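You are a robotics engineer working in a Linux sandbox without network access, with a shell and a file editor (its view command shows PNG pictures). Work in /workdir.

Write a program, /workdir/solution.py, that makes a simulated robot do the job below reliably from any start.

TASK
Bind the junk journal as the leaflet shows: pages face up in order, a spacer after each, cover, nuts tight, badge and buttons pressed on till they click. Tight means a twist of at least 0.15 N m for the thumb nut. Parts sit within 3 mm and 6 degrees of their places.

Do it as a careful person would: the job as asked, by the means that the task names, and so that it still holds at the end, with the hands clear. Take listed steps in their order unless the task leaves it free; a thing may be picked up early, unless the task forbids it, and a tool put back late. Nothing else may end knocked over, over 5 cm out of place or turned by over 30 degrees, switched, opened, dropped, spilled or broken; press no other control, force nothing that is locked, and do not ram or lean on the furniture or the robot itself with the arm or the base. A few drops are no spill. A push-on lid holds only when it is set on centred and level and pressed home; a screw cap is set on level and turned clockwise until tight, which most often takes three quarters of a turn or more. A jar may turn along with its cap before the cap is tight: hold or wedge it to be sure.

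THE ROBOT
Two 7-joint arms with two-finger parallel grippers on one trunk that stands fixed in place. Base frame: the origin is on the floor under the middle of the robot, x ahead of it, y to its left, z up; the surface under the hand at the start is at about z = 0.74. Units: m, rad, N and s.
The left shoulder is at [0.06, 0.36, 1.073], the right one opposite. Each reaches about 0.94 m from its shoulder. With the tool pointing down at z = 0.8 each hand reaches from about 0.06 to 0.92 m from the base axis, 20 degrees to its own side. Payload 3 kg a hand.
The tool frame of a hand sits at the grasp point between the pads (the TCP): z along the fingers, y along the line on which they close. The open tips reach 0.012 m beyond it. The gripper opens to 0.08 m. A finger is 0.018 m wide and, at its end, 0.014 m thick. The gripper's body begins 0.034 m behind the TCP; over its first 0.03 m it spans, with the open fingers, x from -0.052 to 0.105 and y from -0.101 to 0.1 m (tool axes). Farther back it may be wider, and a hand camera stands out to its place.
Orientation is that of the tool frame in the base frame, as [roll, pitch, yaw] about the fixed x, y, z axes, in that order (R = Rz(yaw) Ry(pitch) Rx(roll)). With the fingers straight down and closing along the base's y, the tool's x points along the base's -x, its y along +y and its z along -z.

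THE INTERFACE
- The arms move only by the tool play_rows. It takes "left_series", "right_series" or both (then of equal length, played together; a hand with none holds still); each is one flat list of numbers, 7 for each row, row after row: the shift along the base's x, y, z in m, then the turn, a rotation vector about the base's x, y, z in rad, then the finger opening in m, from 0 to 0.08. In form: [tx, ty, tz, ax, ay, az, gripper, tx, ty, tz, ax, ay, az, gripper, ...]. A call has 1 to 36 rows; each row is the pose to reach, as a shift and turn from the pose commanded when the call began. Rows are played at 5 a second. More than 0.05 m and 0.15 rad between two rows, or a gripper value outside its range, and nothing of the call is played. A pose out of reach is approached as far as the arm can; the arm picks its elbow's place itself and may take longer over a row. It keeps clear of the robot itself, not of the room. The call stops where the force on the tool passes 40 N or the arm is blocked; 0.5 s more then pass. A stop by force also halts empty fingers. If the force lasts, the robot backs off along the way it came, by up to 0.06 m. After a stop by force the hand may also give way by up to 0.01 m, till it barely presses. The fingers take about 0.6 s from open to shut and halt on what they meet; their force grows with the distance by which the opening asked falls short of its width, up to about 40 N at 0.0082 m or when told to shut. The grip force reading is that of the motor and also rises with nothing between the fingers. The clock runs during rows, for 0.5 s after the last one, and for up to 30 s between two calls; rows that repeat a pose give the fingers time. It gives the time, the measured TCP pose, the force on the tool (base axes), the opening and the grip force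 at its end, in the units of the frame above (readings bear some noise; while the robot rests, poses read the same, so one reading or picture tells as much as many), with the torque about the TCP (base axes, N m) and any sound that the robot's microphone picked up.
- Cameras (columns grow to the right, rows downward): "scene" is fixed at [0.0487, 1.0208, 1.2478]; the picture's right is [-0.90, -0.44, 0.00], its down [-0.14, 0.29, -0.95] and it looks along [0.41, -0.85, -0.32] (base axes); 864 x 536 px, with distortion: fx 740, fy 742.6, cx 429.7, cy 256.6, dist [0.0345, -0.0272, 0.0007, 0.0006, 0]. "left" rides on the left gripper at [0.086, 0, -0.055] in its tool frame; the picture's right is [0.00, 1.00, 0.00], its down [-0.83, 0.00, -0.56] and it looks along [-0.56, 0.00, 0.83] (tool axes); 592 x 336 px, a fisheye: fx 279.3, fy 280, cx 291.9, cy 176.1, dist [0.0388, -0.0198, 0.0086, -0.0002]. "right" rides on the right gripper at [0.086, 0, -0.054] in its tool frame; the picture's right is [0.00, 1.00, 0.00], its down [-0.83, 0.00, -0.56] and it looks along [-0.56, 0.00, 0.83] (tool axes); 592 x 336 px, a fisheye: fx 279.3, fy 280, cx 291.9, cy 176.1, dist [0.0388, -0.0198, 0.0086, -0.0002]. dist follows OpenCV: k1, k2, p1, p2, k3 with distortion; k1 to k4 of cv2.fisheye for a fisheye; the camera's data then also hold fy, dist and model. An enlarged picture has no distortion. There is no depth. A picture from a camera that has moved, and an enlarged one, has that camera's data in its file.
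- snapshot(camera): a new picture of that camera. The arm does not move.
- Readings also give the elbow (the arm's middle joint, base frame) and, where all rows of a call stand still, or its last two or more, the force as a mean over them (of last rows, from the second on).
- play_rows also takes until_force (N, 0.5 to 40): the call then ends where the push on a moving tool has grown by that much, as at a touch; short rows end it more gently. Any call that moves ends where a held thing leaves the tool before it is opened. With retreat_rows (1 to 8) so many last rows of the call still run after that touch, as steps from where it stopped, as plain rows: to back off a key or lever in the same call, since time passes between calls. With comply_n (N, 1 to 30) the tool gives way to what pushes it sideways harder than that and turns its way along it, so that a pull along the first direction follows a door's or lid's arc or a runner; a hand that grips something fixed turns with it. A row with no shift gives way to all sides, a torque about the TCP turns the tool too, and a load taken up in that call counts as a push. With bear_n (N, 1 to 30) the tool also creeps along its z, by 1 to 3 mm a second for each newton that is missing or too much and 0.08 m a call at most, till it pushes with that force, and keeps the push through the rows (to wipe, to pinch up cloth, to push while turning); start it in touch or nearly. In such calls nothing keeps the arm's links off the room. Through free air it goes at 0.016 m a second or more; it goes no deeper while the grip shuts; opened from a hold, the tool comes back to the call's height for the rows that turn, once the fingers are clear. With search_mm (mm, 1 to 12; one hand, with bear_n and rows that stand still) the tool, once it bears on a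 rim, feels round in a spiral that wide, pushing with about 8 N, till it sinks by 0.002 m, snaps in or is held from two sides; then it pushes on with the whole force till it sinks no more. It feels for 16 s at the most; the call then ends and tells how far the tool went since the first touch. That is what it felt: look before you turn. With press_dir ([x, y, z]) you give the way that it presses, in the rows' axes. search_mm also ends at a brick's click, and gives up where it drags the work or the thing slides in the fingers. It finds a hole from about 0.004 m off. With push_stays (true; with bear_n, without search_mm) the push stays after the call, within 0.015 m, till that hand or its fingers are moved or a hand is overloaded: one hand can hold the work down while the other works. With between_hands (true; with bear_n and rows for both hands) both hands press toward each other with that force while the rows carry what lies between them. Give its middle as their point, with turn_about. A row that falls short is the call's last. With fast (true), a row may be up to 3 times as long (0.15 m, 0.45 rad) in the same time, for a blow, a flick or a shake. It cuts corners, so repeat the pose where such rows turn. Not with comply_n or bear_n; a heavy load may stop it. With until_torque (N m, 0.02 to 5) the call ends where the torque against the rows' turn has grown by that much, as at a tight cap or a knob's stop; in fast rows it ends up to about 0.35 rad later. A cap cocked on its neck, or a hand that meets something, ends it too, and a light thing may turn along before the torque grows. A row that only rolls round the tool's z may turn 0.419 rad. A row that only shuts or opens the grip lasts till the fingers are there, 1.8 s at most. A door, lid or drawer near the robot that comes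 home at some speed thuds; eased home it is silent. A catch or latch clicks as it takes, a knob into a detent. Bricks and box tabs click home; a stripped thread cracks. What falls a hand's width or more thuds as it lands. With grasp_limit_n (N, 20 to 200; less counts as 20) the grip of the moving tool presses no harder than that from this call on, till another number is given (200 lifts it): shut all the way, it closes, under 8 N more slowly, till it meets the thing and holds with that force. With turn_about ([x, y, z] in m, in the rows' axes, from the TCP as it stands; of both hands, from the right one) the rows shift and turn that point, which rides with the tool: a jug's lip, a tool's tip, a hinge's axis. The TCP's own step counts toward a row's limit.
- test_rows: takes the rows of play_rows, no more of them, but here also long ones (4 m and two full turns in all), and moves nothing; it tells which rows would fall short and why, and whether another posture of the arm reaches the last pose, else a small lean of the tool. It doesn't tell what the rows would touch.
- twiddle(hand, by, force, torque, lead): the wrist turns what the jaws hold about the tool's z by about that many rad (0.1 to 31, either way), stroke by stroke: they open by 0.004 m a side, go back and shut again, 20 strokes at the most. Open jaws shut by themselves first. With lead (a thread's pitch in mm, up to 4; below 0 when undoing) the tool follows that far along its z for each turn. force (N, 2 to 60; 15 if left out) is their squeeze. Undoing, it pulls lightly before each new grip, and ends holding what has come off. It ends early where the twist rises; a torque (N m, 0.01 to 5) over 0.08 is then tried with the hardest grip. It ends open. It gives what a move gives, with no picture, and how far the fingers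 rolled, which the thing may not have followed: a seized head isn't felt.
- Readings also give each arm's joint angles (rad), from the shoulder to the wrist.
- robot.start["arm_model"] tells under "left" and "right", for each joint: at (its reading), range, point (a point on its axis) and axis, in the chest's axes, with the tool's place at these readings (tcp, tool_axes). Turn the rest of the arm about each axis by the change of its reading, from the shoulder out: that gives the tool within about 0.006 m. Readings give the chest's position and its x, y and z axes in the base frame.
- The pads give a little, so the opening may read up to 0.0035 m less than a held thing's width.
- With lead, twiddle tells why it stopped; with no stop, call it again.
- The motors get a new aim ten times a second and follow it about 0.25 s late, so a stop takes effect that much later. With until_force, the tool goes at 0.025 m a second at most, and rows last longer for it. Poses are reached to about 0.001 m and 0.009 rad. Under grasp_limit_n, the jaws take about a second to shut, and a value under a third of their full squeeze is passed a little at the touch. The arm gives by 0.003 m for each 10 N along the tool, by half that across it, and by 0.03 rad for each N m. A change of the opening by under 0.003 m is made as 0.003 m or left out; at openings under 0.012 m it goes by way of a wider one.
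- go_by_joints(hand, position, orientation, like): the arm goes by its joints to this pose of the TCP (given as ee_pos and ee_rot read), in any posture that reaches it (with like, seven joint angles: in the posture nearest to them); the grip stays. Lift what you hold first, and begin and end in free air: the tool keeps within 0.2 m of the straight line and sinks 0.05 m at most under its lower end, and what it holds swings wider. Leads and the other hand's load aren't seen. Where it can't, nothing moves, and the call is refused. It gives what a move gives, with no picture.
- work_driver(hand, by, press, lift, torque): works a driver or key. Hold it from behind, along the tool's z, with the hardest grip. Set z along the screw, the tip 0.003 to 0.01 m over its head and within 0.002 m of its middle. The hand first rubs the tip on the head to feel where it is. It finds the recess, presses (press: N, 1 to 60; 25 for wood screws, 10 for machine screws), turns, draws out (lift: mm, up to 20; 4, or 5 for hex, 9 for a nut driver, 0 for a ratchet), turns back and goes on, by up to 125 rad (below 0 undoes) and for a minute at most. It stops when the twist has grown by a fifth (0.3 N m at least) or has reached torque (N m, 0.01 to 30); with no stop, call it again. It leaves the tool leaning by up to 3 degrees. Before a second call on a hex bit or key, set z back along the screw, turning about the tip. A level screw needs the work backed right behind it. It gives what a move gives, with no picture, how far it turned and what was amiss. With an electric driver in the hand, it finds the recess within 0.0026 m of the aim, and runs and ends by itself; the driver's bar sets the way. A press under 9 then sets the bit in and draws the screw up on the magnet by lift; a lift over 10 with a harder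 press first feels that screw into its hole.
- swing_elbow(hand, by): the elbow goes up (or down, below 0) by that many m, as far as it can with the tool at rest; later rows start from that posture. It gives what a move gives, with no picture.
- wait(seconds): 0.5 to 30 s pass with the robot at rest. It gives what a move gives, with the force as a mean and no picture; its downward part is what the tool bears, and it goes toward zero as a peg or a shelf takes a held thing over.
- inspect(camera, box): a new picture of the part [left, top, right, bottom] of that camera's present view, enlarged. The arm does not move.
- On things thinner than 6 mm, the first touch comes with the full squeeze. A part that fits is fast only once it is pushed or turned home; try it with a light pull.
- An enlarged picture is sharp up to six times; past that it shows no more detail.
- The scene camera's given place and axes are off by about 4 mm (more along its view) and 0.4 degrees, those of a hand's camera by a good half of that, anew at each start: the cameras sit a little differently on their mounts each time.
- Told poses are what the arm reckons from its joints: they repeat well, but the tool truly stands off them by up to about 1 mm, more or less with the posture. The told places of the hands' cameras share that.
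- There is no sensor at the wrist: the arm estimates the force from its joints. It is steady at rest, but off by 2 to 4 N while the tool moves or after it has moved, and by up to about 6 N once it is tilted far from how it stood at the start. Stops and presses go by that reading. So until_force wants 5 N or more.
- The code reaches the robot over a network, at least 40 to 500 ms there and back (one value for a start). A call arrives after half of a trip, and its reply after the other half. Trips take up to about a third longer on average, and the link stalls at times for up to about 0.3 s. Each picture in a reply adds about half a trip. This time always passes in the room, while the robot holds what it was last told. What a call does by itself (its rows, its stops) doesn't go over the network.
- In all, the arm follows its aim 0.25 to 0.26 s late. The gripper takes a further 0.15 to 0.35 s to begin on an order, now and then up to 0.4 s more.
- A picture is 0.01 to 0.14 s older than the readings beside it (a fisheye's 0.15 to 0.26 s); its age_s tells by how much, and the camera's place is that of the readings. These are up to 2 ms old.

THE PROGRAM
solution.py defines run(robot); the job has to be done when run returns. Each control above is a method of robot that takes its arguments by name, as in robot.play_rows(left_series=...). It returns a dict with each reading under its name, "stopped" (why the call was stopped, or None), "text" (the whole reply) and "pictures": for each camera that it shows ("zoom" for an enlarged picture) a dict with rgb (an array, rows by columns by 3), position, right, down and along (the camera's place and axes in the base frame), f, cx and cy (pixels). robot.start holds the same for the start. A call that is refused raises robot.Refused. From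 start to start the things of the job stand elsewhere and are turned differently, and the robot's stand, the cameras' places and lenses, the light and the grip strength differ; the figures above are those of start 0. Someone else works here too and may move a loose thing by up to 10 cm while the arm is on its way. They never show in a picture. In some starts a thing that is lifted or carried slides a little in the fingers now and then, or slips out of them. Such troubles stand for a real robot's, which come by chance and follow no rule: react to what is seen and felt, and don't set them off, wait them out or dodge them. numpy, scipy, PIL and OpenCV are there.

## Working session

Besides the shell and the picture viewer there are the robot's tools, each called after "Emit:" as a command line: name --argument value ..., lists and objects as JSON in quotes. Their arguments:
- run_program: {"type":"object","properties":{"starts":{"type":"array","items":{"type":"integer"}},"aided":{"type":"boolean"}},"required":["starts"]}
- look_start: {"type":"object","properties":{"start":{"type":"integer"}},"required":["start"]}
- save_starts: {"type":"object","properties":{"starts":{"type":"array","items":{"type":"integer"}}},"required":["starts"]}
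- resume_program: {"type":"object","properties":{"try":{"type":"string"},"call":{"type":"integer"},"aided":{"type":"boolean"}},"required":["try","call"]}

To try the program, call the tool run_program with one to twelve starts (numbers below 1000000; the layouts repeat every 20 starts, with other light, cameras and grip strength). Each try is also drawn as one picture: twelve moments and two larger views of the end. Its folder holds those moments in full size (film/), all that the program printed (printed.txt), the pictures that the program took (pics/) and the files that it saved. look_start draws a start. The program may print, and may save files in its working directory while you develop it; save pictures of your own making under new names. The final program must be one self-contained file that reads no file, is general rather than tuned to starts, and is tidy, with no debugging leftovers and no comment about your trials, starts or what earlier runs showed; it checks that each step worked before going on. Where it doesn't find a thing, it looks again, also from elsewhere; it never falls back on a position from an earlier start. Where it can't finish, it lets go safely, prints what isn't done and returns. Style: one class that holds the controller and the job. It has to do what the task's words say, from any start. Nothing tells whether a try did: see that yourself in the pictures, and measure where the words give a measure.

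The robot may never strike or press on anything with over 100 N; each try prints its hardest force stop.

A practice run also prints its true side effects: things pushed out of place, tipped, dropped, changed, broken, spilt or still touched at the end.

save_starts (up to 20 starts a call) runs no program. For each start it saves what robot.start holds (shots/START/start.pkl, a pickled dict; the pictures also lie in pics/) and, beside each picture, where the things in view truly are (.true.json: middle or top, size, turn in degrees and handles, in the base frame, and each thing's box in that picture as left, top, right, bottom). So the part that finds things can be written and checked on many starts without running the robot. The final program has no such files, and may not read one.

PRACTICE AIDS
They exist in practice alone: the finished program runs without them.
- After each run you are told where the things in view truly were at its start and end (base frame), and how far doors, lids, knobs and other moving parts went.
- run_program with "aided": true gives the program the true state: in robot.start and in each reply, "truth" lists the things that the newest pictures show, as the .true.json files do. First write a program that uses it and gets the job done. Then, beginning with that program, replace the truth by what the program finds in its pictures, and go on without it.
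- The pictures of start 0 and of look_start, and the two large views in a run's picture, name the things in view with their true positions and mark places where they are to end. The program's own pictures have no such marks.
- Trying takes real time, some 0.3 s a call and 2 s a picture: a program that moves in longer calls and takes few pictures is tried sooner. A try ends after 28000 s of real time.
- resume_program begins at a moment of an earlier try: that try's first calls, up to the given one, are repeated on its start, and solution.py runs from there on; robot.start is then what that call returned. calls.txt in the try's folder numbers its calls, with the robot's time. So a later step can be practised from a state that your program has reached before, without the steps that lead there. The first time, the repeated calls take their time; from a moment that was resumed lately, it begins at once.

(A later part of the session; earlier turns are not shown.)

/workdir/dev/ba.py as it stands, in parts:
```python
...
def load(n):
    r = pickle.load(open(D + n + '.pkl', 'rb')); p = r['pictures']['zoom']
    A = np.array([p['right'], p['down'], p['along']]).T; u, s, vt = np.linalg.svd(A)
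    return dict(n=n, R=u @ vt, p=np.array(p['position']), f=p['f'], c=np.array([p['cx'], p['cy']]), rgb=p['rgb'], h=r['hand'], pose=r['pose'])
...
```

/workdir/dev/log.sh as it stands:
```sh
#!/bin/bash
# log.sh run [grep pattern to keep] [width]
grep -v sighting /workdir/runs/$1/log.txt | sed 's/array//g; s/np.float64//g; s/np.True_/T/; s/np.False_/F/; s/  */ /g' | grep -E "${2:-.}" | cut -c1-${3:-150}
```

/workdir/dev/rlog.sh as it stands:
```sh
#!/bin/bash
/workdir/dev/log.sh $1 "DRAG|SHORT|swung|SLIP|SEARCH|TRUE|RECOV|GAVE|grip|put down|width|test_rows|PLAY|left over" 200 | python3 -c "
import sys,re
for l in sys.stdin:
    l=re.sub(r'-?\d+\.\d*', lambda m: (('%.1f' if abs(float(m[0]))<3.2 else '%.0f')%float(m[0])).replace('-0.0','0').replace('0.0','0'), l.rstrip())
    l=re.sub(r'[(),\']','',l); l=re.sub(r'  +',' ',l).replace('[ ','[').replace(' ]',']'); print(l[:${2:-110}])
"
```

Emit:
run_program --starts '[0,5,508,511,510,501]' --aided true

```text
start 0: the program ran to its end; ended at 929 s after 438 calls; force stops 2, the hardest at 51 N; side effects: tj button0 on the floor; picture: runs/023_start0/film.png
truly, at the start (base frame, m): blue page middle [0.67, 0.175, 0.758], turned -90.0 degrees; spacer strip middle [0.505, 0.275, 0.757], turned -90.0 degrees; red page middle [0.67, -0.185, 0.758], turned -90.0 degrees; spacer strip middle [0.505, 0.225, 0.757], turned -90.0 degrees; yellow page middle [0.656, 0.09, 0.758], turned -94.0 degrees; spacer strip middle [0.505, 0.175, 0.757], turned -90.0 degrees; green page middle [0.655, 0.271, 0.758], turned -92.0 degrees; spacer strip middle [0.505, 0.125, 0.757], turned -90.0 degrees; purple page middle [0.68, -0.357, 0.758], turned -86.0 degrees; spacer strip middle [0.505, 0.075, 0.757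], turned -90.0 degrees; front cover middle [0.676, -0.269, 0.758], turned -83.0 degrees; thumb nut middle [0.57, 0.024, 0.746], turned -37.0 degrees; thumb nut middle [0.51, -0.116, 0.746], turned -78.0 degrees; mask badge middle [0.535, -0.463, 0.744], turned -122.0 degrees; bone button middle [0.553, -0.294, 0.744], turned -8.0 degrees; bone button middle [0.434, -0.231, 0.744], turned -112.0 degrees
truly, at the end (base frame, m): blue page middle [0.67, 0.175, 0.758], turned -90.0 degrees; spacer strip middle [0.505, 0.275, 0.757], turned -90.0 degrees; red page middle [0.649, -0.177, 0.758], turned -89.0 degrees; spacer strip middle [0.505, 0.225, 0.757], turned -90.0 degrees; yellow page middle [0.656, 0.09, 0.758], turned -94.0 degrees; spacer strip middle [0.505, 0.175, 0.757], turned -90.0 degrees; green page middle [0.655, 0.271, 0.758], turned -92.0 degrees; spacer strip middle [0.505, 0.125, 0.757], turned -90.0 degrees; purple page middle [0.68, -0.357, 0.758], turned -86.0 degrees; spacer strip middle [0.505, 0.075, 0.757], turned -90.0 degrees; front cover middle [0.48, -0.31, 0.744], turned -90.0 degrees; thumb nut middle [0.57, 0.024, 0.746], turned -37.0 degrees; thumb nut middle [0.514, -0.12, 0.746], turned -143.0 degrees; mask badge middle [0.521, -0.199, 0.744], turned -90.0 degrees; bone button middle [-0.238, -0.552, 0.004], turned 68.0 degrees; bone button middle [0.434, -0.231, 0.744], turned -112.0 degrees

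start 5: the program ran to its end; ended at 1485 s after 717 calls; force stops 14, the hardest at 61 N; side effects: none; picture: runs/023_start5/film.png
truly, at the start (base frame, m): blue page middle [0.52, 0.224, 0.758], turned -94.0 degrees; spacer strip middle [0.355, 0.325, 0.757], turned -90.0 degrees; red page middle [0.508, -0.141, 0.758], turned -83.0 degrees; spacer strip middle [0.355, 0.275, 0.757], turned -90.0 degrees; yellow page middle [0.516, 0.132, 0.758], turned -81.0 degrees; spacer strip middle [0.355, 0.225, 0.757], turned -90.0 degrees; green page middle [0.53, 0.308, 0.758], turned -91.0 degrees; spacer strip middle [0.355, 0.188, 0.748], turned -89.0 degrees; purple page middle [0.534, -0.316, 0.758], turned -88.0 degrees; spacer strip middle [0.355, 0.125, 0.757], turned -90.0 degrees; front cover middle [0.518, -0.226, 0.758], turned -87.0 degrees; thumb nut middle [0.495, -0.423, 0.746], turned -137.0 degrees; thumb nut middle [0.386, -0.406, 0.746], turned -59.0 degrees; mask badge middle [0.327, -0.023, 0.744], turned 60.0 degrees; bone button middle [0.438, -0.375, 0.744], turned 144.0 degrees; bone button middle [0.378, -0.179, 0.744], turned 141.0 degrees
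truly, at the end (base frame, m): blue page middle [0.52, 0.224, 0.758], turned -94.0 degrees; spacer strip middle [0.355, 0.325, 0.757], turned -90.0 degrees; red page middle [0.481, -0.001, 0.764], turned -89.0 degrees; spacer strip middle [0.355, 0.275, 0.757], turned -90.0 degrees; yellow page middle [0.516, 0.132, 0.758], turned -81.0 degrees; spacer strip middle [0.355, 0.225, 0.757], turned -90.0 degrees; green page middle [0.53, 0.308, 0.758], turned -91.0 degrees; spacer strip middle [0.355, 0.188, 0.748], turned -89.0 degrees; purple page middle [0.534, -0.316, 0.758], turned -88.0 degrees; spacer strip middle [0.355, 0.144, 0.748], turned -92.0 degrees; front cover middle [0.36, -0.25, 0.744], turned -91.0 degrees; thumb nut middle [0.495, -0.423, 0.746], turned -137.0 degrees; thumb nut middle [0.331, -0.2, 0.746], turned 7.0 degrees; mask badge middle [0.304, -0.121, 0.744], turned 90.0 degrees; bone button middle [0.438, -0.375, 0.744], turned 144.0 degrees; bone button middle [0.351, -0.04, 0.744], turned 130.0 degrees

start 508: the program ran to its end; ended at 1623 s after 791 calls; force stops 1, the hardest at 49 N; side effects: none; picture: runs/023_start508/film.png
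truly, at the start (base frame, m): blue page middle [0.606, 0.026, 0.758], turned -84.0 degrees; spacer strip middle [0.455, 0.125, 0.757], turned -90.0 degrees; red page middle [0.619, -0.333, 0.758], turned -84.0 degrees; spacer strip middle [0.455, 0.075, 0.757], turned -90.0 degrees; yellow page middle [0.628, -0.061, 0.758], turned -85.0 degrees; spacer strip middle [0.455, 0.025, 0.757], turned -90.0 degrees; green page middle [0.626, 0.112, 0.758], turned -94.0 degrees; spacer strip middle [0.455, -0.012, 0.748], turned -90.0 degrees; purple page middle [0.613, -0.513, 0.758], turned -83.0 degrees; spacer strip middle [0.455, -0.075, 0.757], turned -90.0 degrees; front cover middle [0.619, -0.424, 0.758], turned -93.0 degrees; thumb nut middle [0.488, -0.293, 0.746], turned -49.0 degrees; thumb nut middle [0.579, -0.619, 0.746], turned -80.0 degrees; mask badge middle [0.39, -0.271, 0.744], turned 70.0 degrees; bone button middle [0.358, -0.155, 0.744], turned 58.0 degrees; bone button middle [0.36, -0.469, 0.744], turned 66.0 degrees
truly, at the end (base frame, m): blue page middle [0.606, 0.026, 0.758], turned -84.0 degrees; spacer strip middle [0.455, 0.125, 0.757], turned -90.0 degrees; red page middle [0.58, -0.199, 0.764], turned -90.0 degrees; spacer strip middle [0.455, 0.075, 0.757], turned -90.0 degrees; yellow page middle [0.628, -0.061, 0.758], turned -85.0 degrees; spacer strip middle [0.455, 0.025, 0.757], turned -90.0 degrees; green page middle [0.626, 0.112, 0.758], turned -94.0 degrees; spacer strip middle [0.455, -0.012, 0.748], turned -90.0 degrees; purple page middle [0.613, -0.513, 0.758], turned -83.0 degrees; spacer strip middle [0.455, -0.075, 0.757], turned -90.0 degrees; front cover middle [0.43, -0.419, 0.744], turned -90.0 degrees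; thumb nut middle [0.471, -0.35, 0.746], turned -68.0 degrees; thumb nut middle [0.579, -0.619, 0.746], turned -80.0 degrees; mask badge middle [0.431, -0.19, 0.744], turned 24.0 degrees; bone button middle [0.358, -0.155, 0.744], turned 58.0 degrees; bone button middle [0.438, -0.347, 0.744], turned 105.0 degrees

start 511: the program ran to its end; ended at 1571 s after 701 calls; force stops 1, the hardest at 40 N; side effects: none; picture: runs/023_start511/film.png
truly, at the start (base frame, m): blue page middle [0.508, 0.075, 0.758], turned -94.0 degrees; spacer strip middle [0.355, 0.175, 0.757], turned -90.0 degrees; red page middle [0.52, -0.285, 0.758], turned -90.0 degrees; spacer strip middle [0.355, 0.125, 0.757], turned -90.0 degrees; yellow page middle [0.528, -0.011, 0.758], turned -93.0 degrees; spacer strip middle [0.355, 0.075, 0.757], turned -90.0 degrees; green page middle [0.52, 0.165, 0.758], turned -88.0 degrees; spacer strip middle [0.355, 0.025, 0.757], turned -90.0 degrees; purple page middle [0.535, -0.459, 0.758], turned -98.0 degrees; spacer strip middle [0.355, -0.025, 0.757], turned -90.0 degrees; front cover middle [0.514, -0.369, 0.758], turned -82.0 degrees; thumb nut middle [0.409, -0.357, 0.746], turned 140.0 degrees; thumb nut middle [0.56, -0.586, 0.746], turned -51.0 degrees; mask badge middle [0.294, -0.448, 0.744], turned 94.0 degrees; bone button middle [0.409, -0.312, 0.744], turned 62.0 degrees; bone button middle [0.323, -0.185, 0.744], turned -47.0 degrees
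truly, at the end (base frame, m): blue page middle [0.508, 0.075, 0.758], turned -94.0 degrees; spacer strip middle [0.355, 0.175, 0.757], turned -90.0 degrees; red page middle [0.479, -0.151, 0.764], turned -90.0 degrees; spacer strip middle [0.355, 0.125, 0.757], turned -90.0 degrees; yellow page middle [0.528, -0.011, 0.758], turned -93.0 degrees; spacer strip middle [0.355, 0.075, 0.757], turned -90.0 degrees; green page middle [0.52, 0.165, 0.758], turned -88.0 degrees; spacer strip middle [0.355, 0.025, 0.757], turned -90.0 degrees; purple page middle [0.535, -0.459, 0.758], turned -98.0 degrees; spacer strip middle [0.355, -0.025, 0.757], turned -90.0 degrees; front cover middle [0.379, -0.369, 0.756], turned -90.0 degrees; thumb nut middle [0.38, -0.38, 0.746], turned -163.0 degrees; thumb nut middle [0.56, -0.586, 0.746], turned -51.0 degrees; mask badge middle [0.329, -0.108, 0.744], turned 40.0 degrees; bone button middle [0.409, -0.312, 0.744], turned 62.0 degrees; bone button middle [0.35, -0.189, 0.744], turned 87.0 degrees

start 510: the program ran to its end; ended at 730 s after 396 calls; force stops 0; side effects: none; picture: runs/023_start510/film.png
truly, at the start (base frame, m): blue page middle [0.56, 0.032, 0.758], turned -89.0 degrees; spacer strip middle [0.405, 0.125, 0.757], turned -90.0 degrees; red page middle [0.557, -0.335, 0.758], turned -91.0 degrees; spacer strip middle [0.405, 0.075, 0.757], turned -90.0 degrees; yellow page middle [0.558, -0.055, 0.758], turned -88.0 degrees; spacer strip middle [0.405, 0.025, 0.757], turned -90.0 degrees; green page middle [0.573, 0.111, 0.758], turned -91.0 degrees; spacer strip middle [0.405, -0.025, 0.757], turned -90.0 degrees; purple page middle [0.57, -0.515, 0.758], turned -90.0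 degrees; spacer strip middle [0.405, -0.075, 0.757], turned -90.0 degrees; front cover middle [0.579, -0.428, 0.758], turned -100.0 degrees; thumb nut middle [0.445, -0.497, 0.746], turned 158.0 degrees; thumb nut middle [0.36, -0.226, 0.746], turned 143.0 degrees; mask badge middle [0.443, -0.349, 0.744], turned -46.0 degrees; bone button middle [0.551, -0.266, 0.744], turned 101.0 degrees; bone button middle [0.416, -0.603, 0.744], turned 93.0 degrees
truly, at the end (base frame, m): blue page middle [0.56, 0.032, 0.758], turned -89.0 degrees; spacer strip middle [0.405, 0.125, 0.757], turned -90.0 degrees; red page middle [0.53, -0.2, 0.764], turned -90.0 degrees; spacer strip middle [0.405, 0.075, 0.757], turned -90.0 degrees; yellow page middle [0.558, -0.055, 0.758], turned -88.0 degrees; spacer strip middle [0.405, 0.025, 0.757], turned -90.0 degrees; green page middle [0.573, 0.111, 0.758], turned -91.0 degrees; spacer strip middle [0.405, -0.025, 0.757], turned -90.0 degrees; purple page middle [0.57, -0.515, 0.758], turned -90.0 degrees; spacer strip middle [0.405, -0.075, 0.757], turned -90.0 degrees; front cover middle [0.576, -0.424, 0.758], turned -101.0 degrees; thumb nut middle [0.445, -0.497, 0.746], turned 158.0 degrees; thumb nut middle [0.38, -0.401, 0.746], turned 151.0 degrees; mask badge middle [0.4, -0.33, 0.744], turned -90.0 degrees; bone button middle [0.43, -0.401, 0.744], turned 77.0 degrees; bone button middle [0.416, -0.603, 0.744], turned 93.0 degrees

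start 501: the program ran to its end; ended at 1263 s after 730 calls; force stops 1, the hardest at 50 N; side effects: none; picture: runs/023_start501/film.png
truly, at the start (base frame, m): blue page middle [0.67, 0.125, 0.758], turned -90.0 degrees; spacer strip middle [0.505, 0.225, 0.757], turned -90.0 degrees; red page middle [0.668, -0.242, 0.758], turned -94.0 degrees; spacer strip middle [0.505, 0.175, 0.757], turned -90.0 degrees; yellow page middle [0.682, 0.039, 0.758], turned -100.0 degrees; spacer strip middle [0.505, 0.125, 0.757], turned -90.0 degrees; green page middle [0.677, 0.222, 0.758], turned -89.0 degrees; spacer strip middle [0.505, 0.075, 0.757], turned -90.0 degrees; purple page middle [0.686, -0.409, 0.758], turned -95.0 degrees; spacer strip middle [0.505, 0.025, 0.757], turned -90.0 degrees; front cover middle [0.666, -0.324, 0.758], turned -88.0 degrees; thumb nut middle [0.744, -0.176, 0.746], turned -113.0 degrees; thumb nut middle [0.426, -0.273, 0.746], turned 172.0 degrees; mask badge middle [0.497, -0.164, 0.744], turned -62.0 degrees; bone button middle [0.414, -0.085, 0.744], turned -6.0 degrees; bone button middle [0.439, -0.156, 0.744], turned -138.0 degrees
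truly, at the end (base frame, m): blue page middle [0.67, 0.125, 0.758], turned -90.0 degrees; spacer strip middle [0.505, 0.225, 0.757], turned -90.0 degrees; red page middle [0.63, -0.1, 0.764], turned -90.0 degrees; spacer strip middle [0.505, 0.175, 0.757], turned -90.0 degrees; yellow page middle [0.682, 0.039, 0.758], turned -100.0 degrees; spacer strip middle [0.505, 0.125, 0.757], turned -90.0 degrees; green page middle [0.677, 0.222, 0.758], turned -89.0 degrees; spacer strip middle [0.505, 0.075, 0.757], turned -90.0 degrees; purple page middle [0.686, -0.409, 0.758], turned -95.0 degrees; spacer strip middle [0.505, 0.025, 0.757], turned -90.0 degrees; front cover middle [0.49, -0.289, 0.744], turned -90.0 degrees; thumb nut middle [0.744, -0.176, 0.746], turned -113.0 degrees; thumb nut middle [0.495, -0.102, 0.746], turned 74.0 degrees; mask badge middle [0.454, -0.225, 0.744], turned -95.0 degrees; bone button middle [0.447, -0.194, 0.744], turned -154.0 degrees; bone button middle [0.439, -0.156, 0.744], turned -138.0 degrees
```

```bash
cd /workdir; sed -i 's/"DRAG|SHORT|swung|SLIP|SEARCH|TRUE|RECOV|GAVE|grip|put down|width|test_rows|PLAY|left over"/"${3:-DRAG|SHORT|swung|SLIP|SEARCH|TRUE|RECOV|GAVE|grip|put down|width|test_rows|PLAY|left over}"/' dev/rlog.sh; dev/rlog.sh 023_start510 150 "=====|HANDOVER|sighted|SHORT|swung|SLIP|TRUE|RECOV|GAVE|grip|put down|width|PLAY|TWIST|now|FLIPPED"
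```

```text
[70 v12] ===== red
[104 v17] grip [27 -135 25 0 0 0] 56 True 0.1 55 [0]
[118 v18] width 55 32
[124 v18] HANDOVER right [0.4 0.5 -0.1 -1.6 0 0] [-50 0 11 0 0 0] 56 [-0.5 0.3 0 2.5 1.2 1.7 -1.2]
[130 v18] swung [2.9 -1.7 -2.0 2.2 -0.8 -0.5 0.6] None
[131 v18] SHORT left hand out of reach approached as far as the arm can: row 2 row 2: joint 1 2 at its end 1 is at the shoulder; short by 0 m and 0 ra
[132 v18] SHORT left hand out of reach approached as far as the arm can: row 1 row 1: joint 1 2 at its end 1 is at the shoulder; short by 0 m and 0 ra
[133 v18] SHORT left hand out of reach approached as far as the arm can: row 1 row 1: joint 1 2 at its end 1 is at the shoulder; short by 0 m and 0 ra
[134 v18] SHORT left hand out of reach approached as far as the arm can: row 1 row 1: joint 1 2 at its end 1 is at the shoulder; short by 0 m and 0 ra
[135 v19] SHORT left hand out of reach approached as far as the arm can: row 1 row 1: joint 1 2 at its end 1 is at the shoulder; short by 0 m and 0 ra
[135 v19] SHORT left hand out of reach approached as far as the arm can: row 1 row 1: joint 1 2 at its end 1 is at the shoulder; short by 0 m and 0 ra
[136 v19] SHORT left hand out of reach approached as far as the arm can: row 1 row 1: joint 1 2 at its end 1 is at the shoulder; short by 0 m and 0 ra
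[137 v19] SHORT left hand out of reach approached as far as the arm can: row 1 row 1: joint 1 2 at its end 1 is at the shoulder; short by 0 m and 0 ra
[137 v20] sighted [-0.5 1.0 -2.0 0 0 0] 0 [2.9 -1.7 -1.9 2.2 -0.6 -0.4 0.3]
[138 v20] SHORT left hand out of reach approached as far as the arm can: row 1 row 1: joint 1 2 at its end 1 is at the shoulder; short by 0 m and 0 ra
[139 v20] SHORT left hand out of reach approached as far as the arm can: row 1 row 1: joint 1 2 at its end 1 is at the shoulder; short by 0 m and 0 ra
[140 v20] SHORT left hand out of reach approached as far as the arm can: row 1 row 1: joint 1 2 at its end 1 is at the shoulder; short by 0 m and 0 ra
[141 v20] SHORT left hand out of reach approached as far as the arm can: row 1 row 1: joint 1 2 at its end 1 is at the shoulder; short by 0 m and 0 ra
[142 v20] SHORT left hand out of reach approached as far as the arm can: row 1 row 1: joint 1 2 at its end 1 is at the shoulder; short by 0 m and 0 ra
[144 v20] width 75 0 [-2.4 -5 -75 0 0 0] None
[156 v20] put down [-145 -98 73 1.0 -1.0 2.2] 120
[172 v20] swung [-0.9 0.4 0.7 2.5 0.6 1.1 -3] None
[178 v20] FLIPPED
[192 v20] swung [-1.0 -0.3 1.1 2.3 0.2 1.6 -0.1] None
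[202 v24] TRUE at [-160 -78 4] tilt 0 yaw 64 err [-0.1 -1.1 -2.7] 0
[202 v24] grip [-160 -79 11 0 0 -0.5] 56 False 10 37 [3]
[222 v25] width 55 32
[224 v25] put down [-120 -210 12 0 0 2.4] 0
[246 v25] swung [-1.4 -0.1 1.3 2.2 0 1.6 -0.2] None
[246 v25] UNTWIST [-1.4 -0.1 1.3 2.2 0 1.6 -0.2]
[249 v25] now [-0.4 0 0.3 2.2 -0.1 1.6 -0.1] 249 None
[259 v29] TRUE at [-118 -210 4] tilt 0 yaw -135 err [-0.5 -1.0 -2.7] 0
[259 v29] grip [-118 -211 11 0 0 -0.8] 56 True 0.8 47 [0]
[276 v30] width 55 32
[277 v30] RECOVERED red
[299 v34] ===== nut
[304 v36] grip [-169 -26 18 0 0 -0.3] 22 True 0.4 97 [0]
[314 v37] width 22 32
[324 v37] HANDOVER right [-0.6 -0.1 -0.5 -1.5 -0.6 -0.6] [0 0 18 0 0 1.6] 22 [-0.4 0.3 0 2.5 1.2 1.7 -2.0]
[331 v37] swung [2.9 -1.6 -2.0 2.0 -1.2 -0.4 1.8] None
[332 v37] SHORT left hand out of reach approached as far as the arm can: row 2 row 2: joint 1 2 at its end 1 is at the shoulder; short by 0 m and 0 ra
[333 v37] SHORT left hand out of reach approached as far as the arm can: row 1 row 1: joint 1 2 at its end 1 is at the shoulder; short by 0 m and 0 ra
[334 v37] SHORT left hand out of reach approached as far as the arm can: row 1 row 1: joint 1 2 at its end 1 is at the shoulder; short by 0 m and 0 ra
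[334 v37] SHORT left hand out of reach approached as far as the arm can: row 1 row 1: joint 1 2 at its end 1 is at the shoulder; short by 0 m and 0 ra
[336 v38] SHORT left hand out of reach approached as far as the arm can: row 1 row 1: joint 1 2 at its end 1 is at the shoulder; short by 0 m and 0 ra
[336 v38] SHORT left hand out of reach approached as far as the arm can: row 1 row 1: joint 1 2 at its end 1 is at the shoulder; short by 0 m and 0 ra
[337 v38] SHORT left hand out of reach approached as far as the arm can: row 1 row 1: joint 1 2 at its end 1 is at the shoulder; short by 0 m and 0 ra
[338 v38] SHORT left hand out of reach approached as far as the arm can: row 1 row 1: joint 1 2 at its end 1 is at the shoulder; short by 0 m and 0 ra
[338 v39] sighted [-1.0 -4 2.0 0 0 0] 0 [2.9 -1.7 -1.9 2.1 -0.9 -0.3 1.4]
[339 v39] SHORT left hand out of reach approached as far as the arm can: row 1 row 1: joint 1 2 at its end 1 is at the shoulder; short by 0 m and 0 ra
[340 v39] SHORT left hand out of reach approached as far as the arm can: row 1 row 1: joint 1 2 at its end 1 is at the shoulder; short by 0 m and 0 ra
[341 v39] SHORT left hand out of reach approached as far as the arm can: row 1 row 1: joint 1 2 at its end 1 is at the shoulder; short by 0 m and 0 ra
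[342 v39] SHORT left hand out of reach approached as far as the arm can: row 1 row 1: joint 1 2 at its end 1 is at the shoulder; short by 0 m and 0 ra
[342 v39] SHORT left hand out of reach approached as far as the arm can: row 1 row 1: joint 1 2 at its end 1 is at the shoulder; short by 0 m and 0 ra
[344 v39] width 65 0 [5 -2.4 -65 0 0 0] None
[361 v39] put down [-130 46 22 -0.5 0 0] 151
[372 v39] FLIPPED
[384 v43] TRUE at [-130 38 6] tilt 0 yaw 164 err [-0.1 -0.6 0.1] 0
[384 v43] grip [-130 38 18 0 0 -0.5] 22 True 0.9 96 [0]
[401 v44] width 0 24
[416 v48] TRUE at [-227 50 6] tilt 0 yaw 151 err [0.4 -2.0 0.1] 0
[416 v48] grip [-226 48 18 0 0 0] 22 True 0.3 94 [0]
[428 v48] width 22 32
[429 v48] RECOVERED nut
[429 v48] put down [-149 -200 17 0 0 0] 0
[438 v48] ===== badge
[447 v51] grip [-87 -149 14 0 0 0.8] 31 True 1.5 113 [0]
[462 v52] width 30 32
[472 v52] HANDOVER right [0 -0.1 -0.3 -1.5 -0.6 -0.6] [0 0 14 0 0 1.6] 46 [-1.1 0.3 0.6 2.5 1.1 1.6 -2.0]
[479 v52] swung [2.8 -1.7 -2.0 2.0 -1.2 -0.4 1.7] None
[480 v52] SHORT left hand out of reach approached as far as the arm can: row 2 row 2: joint 1 2 at its end 1 is at the shoulder; short by 0 m and 0 ra
[480 v52] SHORT left hand out of reach approached as far as the arm can: row 1 row 1: joint 1 2 at its end 1 is at the shoulder; short by 0 m and 0 ra
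[481 v52] SHORT left hand out of reach approached as far as the arm can: row 1 row 1: joint 1 2 at its end 1 is at the shoulder; short by 0 m and 0 ra
[482 v52] SHORT left hand out of reach approached as far as the arm can: row 1 row 1: joint 1 2 at its end 1 is at the shoulder; short by 0 m and 0 ra
[483 v53] SHORT left hand out of reach approached as far as the arm can: row 1 row 1: joint 1 2 at its end 1 is at the shoulder; short by 0 m and 0 ra
[484 v53] SHORT left hand out of reach approached as far as the arm can: row 1 row 1: joint 1 2 at its end 1 is at the shoulder; short by 0 m and 0 ra
[485 v53] SHORT left hand out of reach approached as far as the arm can: row 1 row 1: joint 1 2 at its end 1 is at the shoulder; short by 0 m and 0 ra
[486 v53] SHORT left hand out of reach approached as far as the arm can: row 1 row 1: joint 1 2 at its end 1 is at the shoulder; short by 0 m and 0 ra
[486 v54] sighted [0 1.5 -2.0 0 0 0] 0 [2.9 -1.7 -1.9 2.0 -1.1 -0.3 1.6]
[487 v54] SHORT left hand out of reach approached as far as the arm can: row 1 row 1: joint 1 2 at its end 1 is at the shoulder; short by 0 m and 0 ra
[488 v54] SHORT left hand out of reach approached as far as the arm can: row 1 row 1: joint 1 2 at its end 1 is at the shoulder; short by 0 m and 0 ra
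[488 v54] SHORT left hand out of reach approached as far as the arm can: row 1 row 1: joint 1 2 at its end 1 is at the shoulder; short by 0 m and 0 ra
[489 v54] SHORT left hand out of reach approached as far as the arm can: row 1 row 1: joint 1 2 at its end 1 is at the shoulder; short by 0 m and 0 ra
[490 v54] SHORT left hand out of reach approached as far as the arm can: row 1 row 1: joint 1 2 at its end 1 is at the shoulder; short by 0 m and 0 ra
[492 v54] width 78 0 [1.1 -0.1 -78 0 0 0] None
[511 v54] swung [-0.4 -0.4 0.7 2.8 0.3 0.7 -0.1] None
[511 v54] put down [-148 -34 23 0.5 0 0.8] 151
[517 v54] swung [-0.7 0.3 0.9 2.8 0.7 0.4 -1.3] None
[524 v54] FLIPPED
[529 v54] UNTWIST [-1.1 -0.3 1.3 2.2 0.4 1.6 0]
[533 v54] now [0.5 -0.1 -0.2 2.2 0.1 1.6 0.2] 533 None
[542 v58] TRUE at [-152 -24 4] tilt 0 yaw -47 err [-0.2 -1.5 0.1] 0
[542 v58] grip [-152 -25 14 0 0 0.8] 31 True 1.9 102 [0]
[562 v59] width 30 32
[564 v59] RECOVERED badge
[564 v59] put down [-131 -129 14 0 0 0] 0
[574 v59] ===== button
[581 v62] grip [22 -66 13 0 0 1.6] 17 True 2.5 34 [0]
[597 v63] width 16 32
[608 v63] HANDOVER right [0.1 -0.1 -0.3 -1.5 -0.6 -0.6] [0 0 13 0 0 1.6] 17 [0.1 0.3 -0.5 2.5 1.2 1.8 -2.1]
[614 v63] swung [2.9 -1.7 -2.0 2.0 -1.3 -0.4 1.9] None
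[616 v63] SHORT left hand out of reach approached as far as the arm can: row 2 row 2: joint 1 2 at its end 1 is at the shoulder; short by 0 m and 0 ra
[616 v63] SHORT left hand out of reach approached as far as the arm can: row 1 row 1: joint 1 2 at its end 1 is at the shoulder; short by 0 m and 0 ra
[617 v63] SHORT left hand out of reach approached as far as the arm can: row 1 row 1: joint 1 2 at its end 1 is at the shoulder; short by 0 m and 0 ra
[618 v63] SHORT left hand out of reach approached as far as the arm can: row 1 row 1: joint 1 2 at its end 1 is at the shoulder; short by 0 m and 0 ra
[619 v64] SHORT left hand out of reach approached as far as the arm can: row 1 row 1: joint 1 2 at its end 1 is at the shoulder; short by 0 m and 0 ra
[620 v64] SHORT left hand out of reach approached as far as the arm can: row 1 row 1: joint 1 2 at its end 1 is at the shoulder; short by 0 m and 0 ra
[621 v64] SHORT left hand out of reach approached as far as the arm can: row 1 row 1: joint 1 2 at its end 1 is at the shoulder; short by 0 m and 0 ra
[622 v64] SHORT left hand out of reach approached as far as the arm can: row 1 row 1: joint 1 2 at its end 1 is at the shoulder; short by 0 m and 0 ra
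[622 v65] sighted [0 -1.0 2.0 0 0 0] 0 [2.9 -1.7 -1.9 2.0 -1.1 -0.3 1.6]
[623 v65] SHORT left hand out of reach approached as far as the arm can: row 1 row 1: joint 1 2 at its end 1 is at the shoulder; short by 0 m and 0 ra
[624 v65] SHORT left hand out of reach approached as far as the arm can: row 1 row 1: joint 1 2 at its end 1 is at the shoulder; short by 0 m and 0 ra
[624 v65] SHORT left hand out of reach approached as far as the arm can: row 1 row 1: joint 1 2 at its end 1 is at the shoulder; short by 0 m and 0 ra
[625 v65] SHORT left hand out of reach approached as far as the arm can: row 1 row 1: joint 1 2 at its end 1 is at the shoulder; short by 0 m and 0 ra
[626 v65] SHORT left hand out of reach approached as far as the arm can: row 1 row 1: joint 1 2 at its end 1 is at the shoulder; short by 0 m and 0 ra
[628 v65] width 80 0 [1.5 -0.1 -80 0 0 0] None
[644 v65] put down [-132 -34 20 -0.6 0.1 1.2] 148
[657 v65] FLIPPED
[672 v69] TRUE at [-124 -44 4] tilt 0 yaw 77 err [-0.5 -0.3 -1.4] 0
[672 v69] grip [-124 -44 13 0 0 0] 17 True 0.1 77 [0]
[690 v70] width 16 32
[692 v70] RECOVERED button
[692 v70] put down [-99 -200 13 0 0 0] 0
[700 v70] ===== cover
[706 v72] grip [49 -227 25 0 0 -0.2] 56 True 0.1 52 [0]
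[721 v73] width 55 32
[724 v73] PLAY right {} [32 -213 147 11 -0.4 -9] F [0.6 0.1 0.8] w 0 stopped in row 5 right hand: the held thing left the tool; the commanded pose is 
[724 v73] GAVE UP Slipped
```

```bash
cd /workdir; cat > dev/rlog.sh <<'EOF'
#!/bin/bash
/workdir/dev/log.sh $1 "${3:-DRAG|SHORT|swung|SLIP|SEARCH|TRUE|RECOV|GAVE|grip|put down|width|test_rows|PLAY|left over}" 260 | python3 -c "
import sys,re
last=None
for l in sys.stdin:
    l=re.sub(r'-?\d+\.\d*', lambda m: (('%.1f' if abs(float(m[0]))<3.2 else '%.0f')%float(m[0])).replace('-0.0','0').replace('0.0','0'), l.rstrip())
    l=re.sub(r'[(),\']','',l); l=re.sub(r'  +',' ',l).replace('[ ','[').replace(' ]',']')
    l=l.replace('hand out of reach approached as far as the arm can: ','').replace(' 1 is at the shoulder','').replace('the commanded pose is now the measured one','')
    k='SHORT' in l
    if not (k and last): print(l[:${2:-110}])
    last=k
"
EOF
dev/rlog.sh 023_start510 110 "elbow|swung|HANDOVER" | grep -B2 -A2 HANDOVER | head -12; for s in 0 5 508 511 501; do echo == $s; dev/rlog.sh 023_start$s 130 "HANDOVER|sighted|FLIPPED|GAVE|force on the tool passed its|width -?[0-9.]+ [0-9.]+ \[" | head -14; done
```

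```text
[109 v17] elbow right 7 502 [0 0.4 0.1 2.4 0 0.4 0.1]
[124 v18] elbow right 9 424 [-0.5 0.3 0 2.5 1.2 1.7 -1.2]
[124 v18] HANDOVER right [0.4 0.5 -0.1 -1.6 0 0] [-50 0 11 0 0 0] 56 [-0.5 0.3 0 2.5 1.2 1.7 -1.2]
[129 v18] elbow left 249 494 [2.8 -1.7 -1.9 2.2 -0.7 -0.4 0.4]
[130 v18] swung [2.9 -1.7 -2.0 2.2 -0.8 -0.5 0.6] None
--
[308 v36] elbow right 42 335 [-0.4 0.1 0.7 2.9 -0.6 0.2 1.1]
[324 v37] elbow right 3 422 [-0.4 0.3 0 2.5 1.2 1.7 -2.0]
[324 v37] HANDOVER right [-0.6 -0.1 -0.5 -1.5 -0.6 -0.6] [0 0 18 0 0 1.6] 22 [-0.4 0.3 0 2.5 1.2 1.7 -2.0]
[330 v37] elbow left 236 523 [2.8 -1.7 -1.9 2.0 -1.1 -0.3 1.6]
[331 v37] swung [2.9 -1.6 -2.0 2.0 -1.2 -0.4 1.8] None
--
== 0
[123 v18] GAVE UP Slipped
[152 v22] GAVE UP Slipped
[401 v60] HANDOVER right [-0.1 -0.2 -0.3 -1.5 -0.6 -0.6] [0 0 14 0 0 1.6] 46 [-0.4 0.4 0.4 2.4 1.5 1.5 -2.0]
[420 v62] sighted [-0.5 0 2.0 0 0 0] 0 [0.2 0.5 0.4 2.1 2.0 1.2 -0.4]
[429 v62] width 0 45 [0.6 0.8 0 0 0 0] None
[457 v62] FLIPPED
[506 v67] HANDOVER right [-0.2 -0.6 -0.1 -1.2 1.1 1.1] [0.1 -0.1 14 0 0 -2.3] 38 [-0.5 0.4 0.5 2.4 1.4 1.4 -0.4]
[528 v69] sighted [-1.0 -2.1 -1.5 0 -0.1 -0.1] 0.7 [2.7 -1.0 -2.0 2.1 1.7 0.7 -2.1]
[538 v69] width 1.4 38 [-0.5 0.5 -0.6 0 0 0] None
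[648 v77] HANDOVER right [0.3 -0.5 -0.5 -1.5 -0.6 -0.6] [0 0 13 0 0 1.6] 17 [-0.3 0.3 0.3 2.4 1.5 1.5 -2.0]
[669 v79] sighted [-1.0 2.0 0 0 0 0] 0 [2.8 -0.9 -2.0 2.1 1.7 0.7 -0.5]
[680 v79] width 0.5 18 [0.1 -0.2 -0.6 0 0 0] None
[684 v79] PLAY right {} [-137 -123 204 92 -45 0.7] F [-2.2 -5 5] w 27 stopped in row 6 right hand: the force on the tool passed it
[685 v79] PLAY right {} [-154 -133 218 84 -43 4] F [-0.3 -7 0.4] w 68 stopped in row 4 right hand: the force on the tool passed it
== 5
[120 v18] HANDOVER right [0.4 -0.7 0.4 -1.6 0 0] [-50 0 11 0 0 0] 56 [0 0.2 0.1 2.6 1.7 1.5 -1.3]
[135 v20] sighted [-1.5 0 2.0 0 0 0] 0 [0.9 0.3 -0.3 2.5 2.2 1.4 -1.2]
[145 v20] width -0.5 55 [0.9 0 0.4 0 0 0] None
[167 v20] FLIPPED
[217 v25] HANDOVER right [0.2 -0.2 0.1 -1.6 0 0] [-50 0 11 0 0 0] 56 [-0.1 0.2 0.2 2.6 1.7 1.5 -1.3]
[230 v27] sighted [-0.1 -0.1 1.1 0 0 0] 0.8 [0.6 0.2 0.1 2.5 2.2 1.3 -1.3]
[236 v27] width -0.7 55 [0.4 0 0.6 0 0 0] None
[375 v43] HANDOVER right [-24 -193 -46 -2.3 1.1 0.1] [0 0 18 0 0 -1.6] 22 [1.1 -0.6 -1.2 3.0 0.1 0.2 0.6]
[382 v43] PLAY left {} [-75 -0.8 139 -102 -21 10] F [-0.5 0.7 2.0] w 34 stopped in row 22 left hand: the force on the tool passed 
[383 v43] PLAY left {} [-76 -4 138 -101 -22 12] F [-1.9 5 3] w 34 stopped in row 3 left hand: the force on the tool passed its lim
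[384 v43] PLAY left {} [-76 -5 135 -99 -23 13] F [-1.2 1.2 1.8] w 34 stopped in row 3 left hand: the force on the tool passed its 
[385 v43] PLAY left {} [-73 -5 131 -100 -23 14] F [-2.4 3 2.8] w 34 stopped in row 3 left hand: the force on the tool passed its l
[386 v43] PLAY left {} [-73 -6 128 -100 -24 15] F [-0.7 2.0 1.9] w 34 stopped in row 3 left hand: the force on the tool passed its
[387 v44] PLAY left {} [-72 -8 127 -100 -25 16] F [-0.5 4 2.9] w 34 stopped in row 3 left hand: the force on the tool passed its l
== 508
[117 v18] HANDOVER right [-0.2 -0.6 0.7 -1.6 0 0] [-50 0 11 0 0 0] 56 [-0.9 0.3 0.5 2.5 1.1 1.6 -1.2]
[129 v20] sighted [-1.0 0.5 0 0 0 0] 0 [2.9 -1.7 -1.9 2.1 -0.8 -0.4 0.5]
[135 v20] width 72 0 [-0.3 -5 -72 0 0 0] None
[158 v20] FLIPPED
[271 v37] HANDOVER right [0 -0.5 0 -1.5 0.6 0.6] [0 0 18 0 0 -1.6] 22 [-1.0 0.4 0.6 2.5 1.1 1.5 -0.4]
[283 v39] sighted [-0.5 4 2.0 0 0 0] 0 [2.9 -1.7 -2.0 1.9 -1.4 -0.3 0.4]
[289 v39] width 75 0 [1.9 -2.4 -75 0 0 0] None
[317 v39] FLIPPED
[404 v48] HANDOVER right [0 0.2 -0.6 -1.5 -0.6 -0.6] [0 0 14 0 0 1.6] 46 [0.2 0.4 -0.6 2.5 1.3 1.9 -2.0]
[421 v50] sighted [0 0 0 0 0 0] 0 [0.8 0.6 0.1 1.9 2.3 1.1 -0.4]
[429 v50] width 1.0 45 [0.2 -0.3 -0.9 0 0 0] None
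[456 v50] FLIPPED
[1275 v224] GAVE UP Unfinishedtoo many searches
[1309 v227] HANDOVER right [-0.3 0 0.2 -1.5 -0.6 -0.6] [0 0 13 0 0 1.6] 17 [2.0 -0.4 -2.5 2.5 1.1 1.5 -1.9]
== 511
[134 v18] HANDOVER right [-0.3 0.3 0.2 -1.6 0 0] [-50 0 11 0 0 0] 56 [-0.3 0.2 0 2.6 1.3 1.7 -1.2]
[151 v20] sighted [0 0.5 -2.0 0 0 0] 0 [2.9 -1.7 -1.9 2.2 -0.7 -0.5 0.5]
[158 v20] width 28 0 [-0.4 -2.3 -28 0 0 0] None
[183 v20] FLIPPED
[218 v25] PLAY right {} [-119 -114 12 0.1 0.3 22] F [-1.5 -0.6 -1.0] w 55 stopped in row 1 right hand: the force on the tool passe
[282 v33] HANDOVER right [-0.7 0.8 -0.4 -1.5 -0.6 -0.6] [0 0 18 0 0 1.6] 22 [2.1 -0.3 -2.4 2.6 1.2 1.5 -2.0]
[302 v35] sighted [-0.5 -4 0 0 0 0] 0 [2.9 -1.7 -1.9 2.0 -1.0 -0.3 1.5]
[309 v35] width 19 0 [2.1 -0.5 -19 0 0 0] None
[342 v35] FLIPPED
[468 v47] HANDOVER right [-0.5 0 0.1 -1.5 0.6 0.6] [0 0 14 0 0 -1.6] 46 [-0.1 0.2 -0.2 2.6 1.3 1.7 -0.5]
[485 v49] sighted [1.5 0.5 0 0 0 0] 0 [0.6 0.5 0.2 2.1 2.3 1.1 -2.0]
[496 v49] width 0.5 45 [0 0.7 -0.5 0 0 0] None
[526 v49] FLIPPED
[577 v54] HANDOVER right [-0.1 -0.2 0 -1.2 -1.3 -1.3] [0.1 0.1 14 0 0 2.4] 34 [0.2 0.3 -0.5 2.6 1.3 1.8 -2.1]
== 501
[124 v18] HANDOVER right [-0.1 0.1 -0.1 -1.6 0 0] [-50 0 11 0 0 0] 56 [-0.7 0.4 0.6 2.4 1.3 1.4 -1.1]
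[139 v20] sighted [-1.5 0.5 2.0 0 0 0] 0 [1.1 0.5 -0.3 2.2 2.3 1.3 -1.1]
[148 v20] width 0 55 [0 0.2 0 0 0 0] None
[170 v20] FLIPPED
[260 v29] HANDOVER right [0.9 -0.3 0.3 -1.6 0 0] [0 0 11 0 0 0] 56 [-0.6 0.5 0.5 2.2 1.3 1.4 -1.1]
[278 v31] sighted [-1.0 0 1.2 0 0 0] 0.8 [2.9 -1.1 -2.0 1.9 1.7 0.5 -1.4]
[287 v31] width -0.2 55 [0.3 -0.5 0.1 0 0 0] None
[486 v52] HANDOVER right [-0.4 -0.7 -0.2 -1.5 -0.6 -0.6] [0 0 18 0 0 1.6] 22 [-0.6 0.4 0.4 2.4 1.4 1.5 -1.9]
[502 v54] sighted [0.5 -2.4 2.0 0 0 0] 0 [2.8 -1.1 -2.0 2.0 1.7 0.5 -0.6]
[511 v54] width 0.3 22 [-0.4 0 -0.5 0 0 0] None
[541 v54] FLIPPED
[582 v59] GAVE UP Slipped
[613 v63] HANDOVER right [-0.3 0.2 -0.2 -1.5 0.6 0.6] [0 0 14 0 0 -1.6] 46 [-0.9 0.5 0.7 2.4 1.3 1.4 -0.3]
[634 v65] sighted [0 -1.5 2.0 0 0 0] 0 [2.9 -1.1 -2.0 2.0 1.7 0.6 -2.1]
```

```bash
cd /workdir; for s in 504 506 510 511 508; do echo == $s; dev/rlog.sh 022_start$s 100 "elbow|swung|put down|grip" | grep -m1 -B5 -A2 swung; done; python3 - <<'EOF'
import pickle
s=pickle.load(open('/workdir/shots/0/start.pkl','rb'))
for h in ('right','left'):
    m=s['arm_model'][h]
    print(h,{k:v for k,v in m.items() if k not in('tcp','tool_axes')} if h=='right' else '')
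EOF
```

```text
== 504
[1242 v100] grip [-181 -118 19 0 0 0] 31 F 7 108 [0]
[1246 v100] elbow right 79 549 [-1.6 -0.3 1.7 2.1 0.3 1.6 -0.1]
[1249 v101] elbow right 99 356 [-1.7 -0.3 2.2 2.8 0.9 0.3 -0.4]
[1257 v102] put down [-100 -170 15 0 0 0] 0
[1260 v102] elbow right 139 429 [-2.0 -0.5 2.3 2.5 1.0 0.4 -0.6]
[1261 v102] swung [-2.3 -0.4 2.6 2.6 0.8 0.3 -0.4] None
[1270 v102] elbow right 103 593 [-2.0 -0.4 1.9 1.9 0.3 1.7 -0.2]
[1270 v103] grip [-99 -168 19 0 0 0] 31 F 7 115 [0]
== 506
[1262 v102] grip [-204 -259 14 -0.1 0.3 0.7] 17 False 11 29 [0]
[1265 v102] elbow right 29 481 [-0.1 -0.2 0.5 2.4 0.3 1.5 0.2]
[1271 v103] elbow right 300 297 [-0.9 -1.1 1.8 2.9 1.3 1.2 -1.2]
[1282 v104] put down [-109 -150 14 0 0.3 0] 0
[1285 v104] elbow right 288 424 [-1.2 -1.1 1.8 2.5 1.3 1.4 -0.5]
[1287 v104] swung [-2.1 -0.3 2.6 2.6 0.5 0.7 0] None
[1296 v104] elbow right 49 509 [-1.7 0.2 2.1 2.3 0.1 1.5 0.4]
[1296 v105] grip [-111 -148 13 0 0 0] 17 True 0.2 109 [0]
== 510
[1303 v120] elbow right 62 576 [0.6 0.2 -1.1 2.0 -0.1 1.5 -0.6]
[1303 v121] grip [-114 -403 13 0 0 0] 17 True 1.5 100 [0]
[1307 v121] elbow right 90 436 [0.2 0.4 -0.7 2.6 0.7 0.4 -1.1]
[1322 v122] elbow right 38 449 [0.9 0.2 -0.6 2.6 0.3 0.4 -0.7]
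[1350 v125] elbow right 141 445 [0.2 -0.6 -0.9 2.5 -0.5 1.0 -0.4]
[1352 v125] swung [-0.2 -0.4 -0.6 2.6 -0.2 0.9 -0.6] None
== 511
[929 v89] elbow right 68 551 [0 0.5 -0.4 2.2 0.5 0.5 0.1]
[947 v90] elbow right 10 441 [0.7 0.1 -0.2 2.6 0.1 0.4 0.5]
[1182 v93] elbow right 79 469 [1.3 0.3 -0.7 2.5 0.5 0.5 0.1]
[1186 v94] elbow right 47 501 [1.4 -0.2 -0.9 2.3 0.1 1.5 0.5]
[1191 v95] elbow right 134 454 [1.1 -0.5 -1.0 2.4 -0.3 1.6 0.3]
[1192 v95] swung [0.6 -0.3 -0.6 2.4 -0.1 1.6 0.1] None
[1192 v96] grip [-186 -297 15 0 0.3 -0.1] 31 False 10 39 [0]
[1196 v96] elbow right 40 452 [0.6 -0.3 -0.4 2.4 0 1.5 0.2]
== 508
[1202 v110] elbow right 23 547 [0.5 0.4 -0.2 2.2 0.1 0.5 0.2]
[1205 v111] elbow right 6 575 [0.5 0.1 -0.2 2.0 0.2 1.6 0.2]
[1205 v112] grip [-190 -70 14 0 0 2.8] 31 True 2.0 105 [0]
[1214 v112] elbow right 27 350 [0.7 0.1 -0.4 2.9 0.3 0.1 -2.8]
[1232 v113] elbow right 140 542 [1.2 0.6 -0.9 2.2 0.8 0.7 -0.2]
[1234 v113] swung [0.4 0.4 -0.1 2.2 0.1 0.5 0.2] None
[1258 v116] elbow right 4 575 [0.4 0.1 -0.1 2.0 0.2 1.6 0.2]
[1258 v117] grip [-222 45 13 0 0 0] 17 True 0.2 114 [0]
right {'at': [0.27279, -0.16912, 0.09582, 2.21727, 0.01815, 1.09258, 0.35919], 'range': [[-2.86234, 2.86234], [-1.72788, 1.72788], [-2.86234, 2.86234], [0.10472, 3.03687], [-2.86234, 2.86234], [-0.57596, 3.12414], [-3.64774, 2.07694]], 'point': [[0.06, -0.36, 0.0], [0.06, -0.36, 0.0], [0.0088, -0.3743, 0.3115], [0.0846, -0.3449, 0.3253], [0.4388, -0.2104, 0.2219], [0.4388, -0.2104, 0.2219], [0.5212, -0.1795, 0.1149]], 'axis': [[0.0, 0.0, 1.0], [-0.2694, 0.963, 0.0], [-0.162, -0.0453, 0.9857], [-0.359, 0.9332, -0.0161], [0.8313, 0.3119, -0.4601], [-0.3512, 0.9363, 0.0], [0.0, 0.0, -1.0]], 'slides': [False, False, False, False, False, False, False]}
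left 
```

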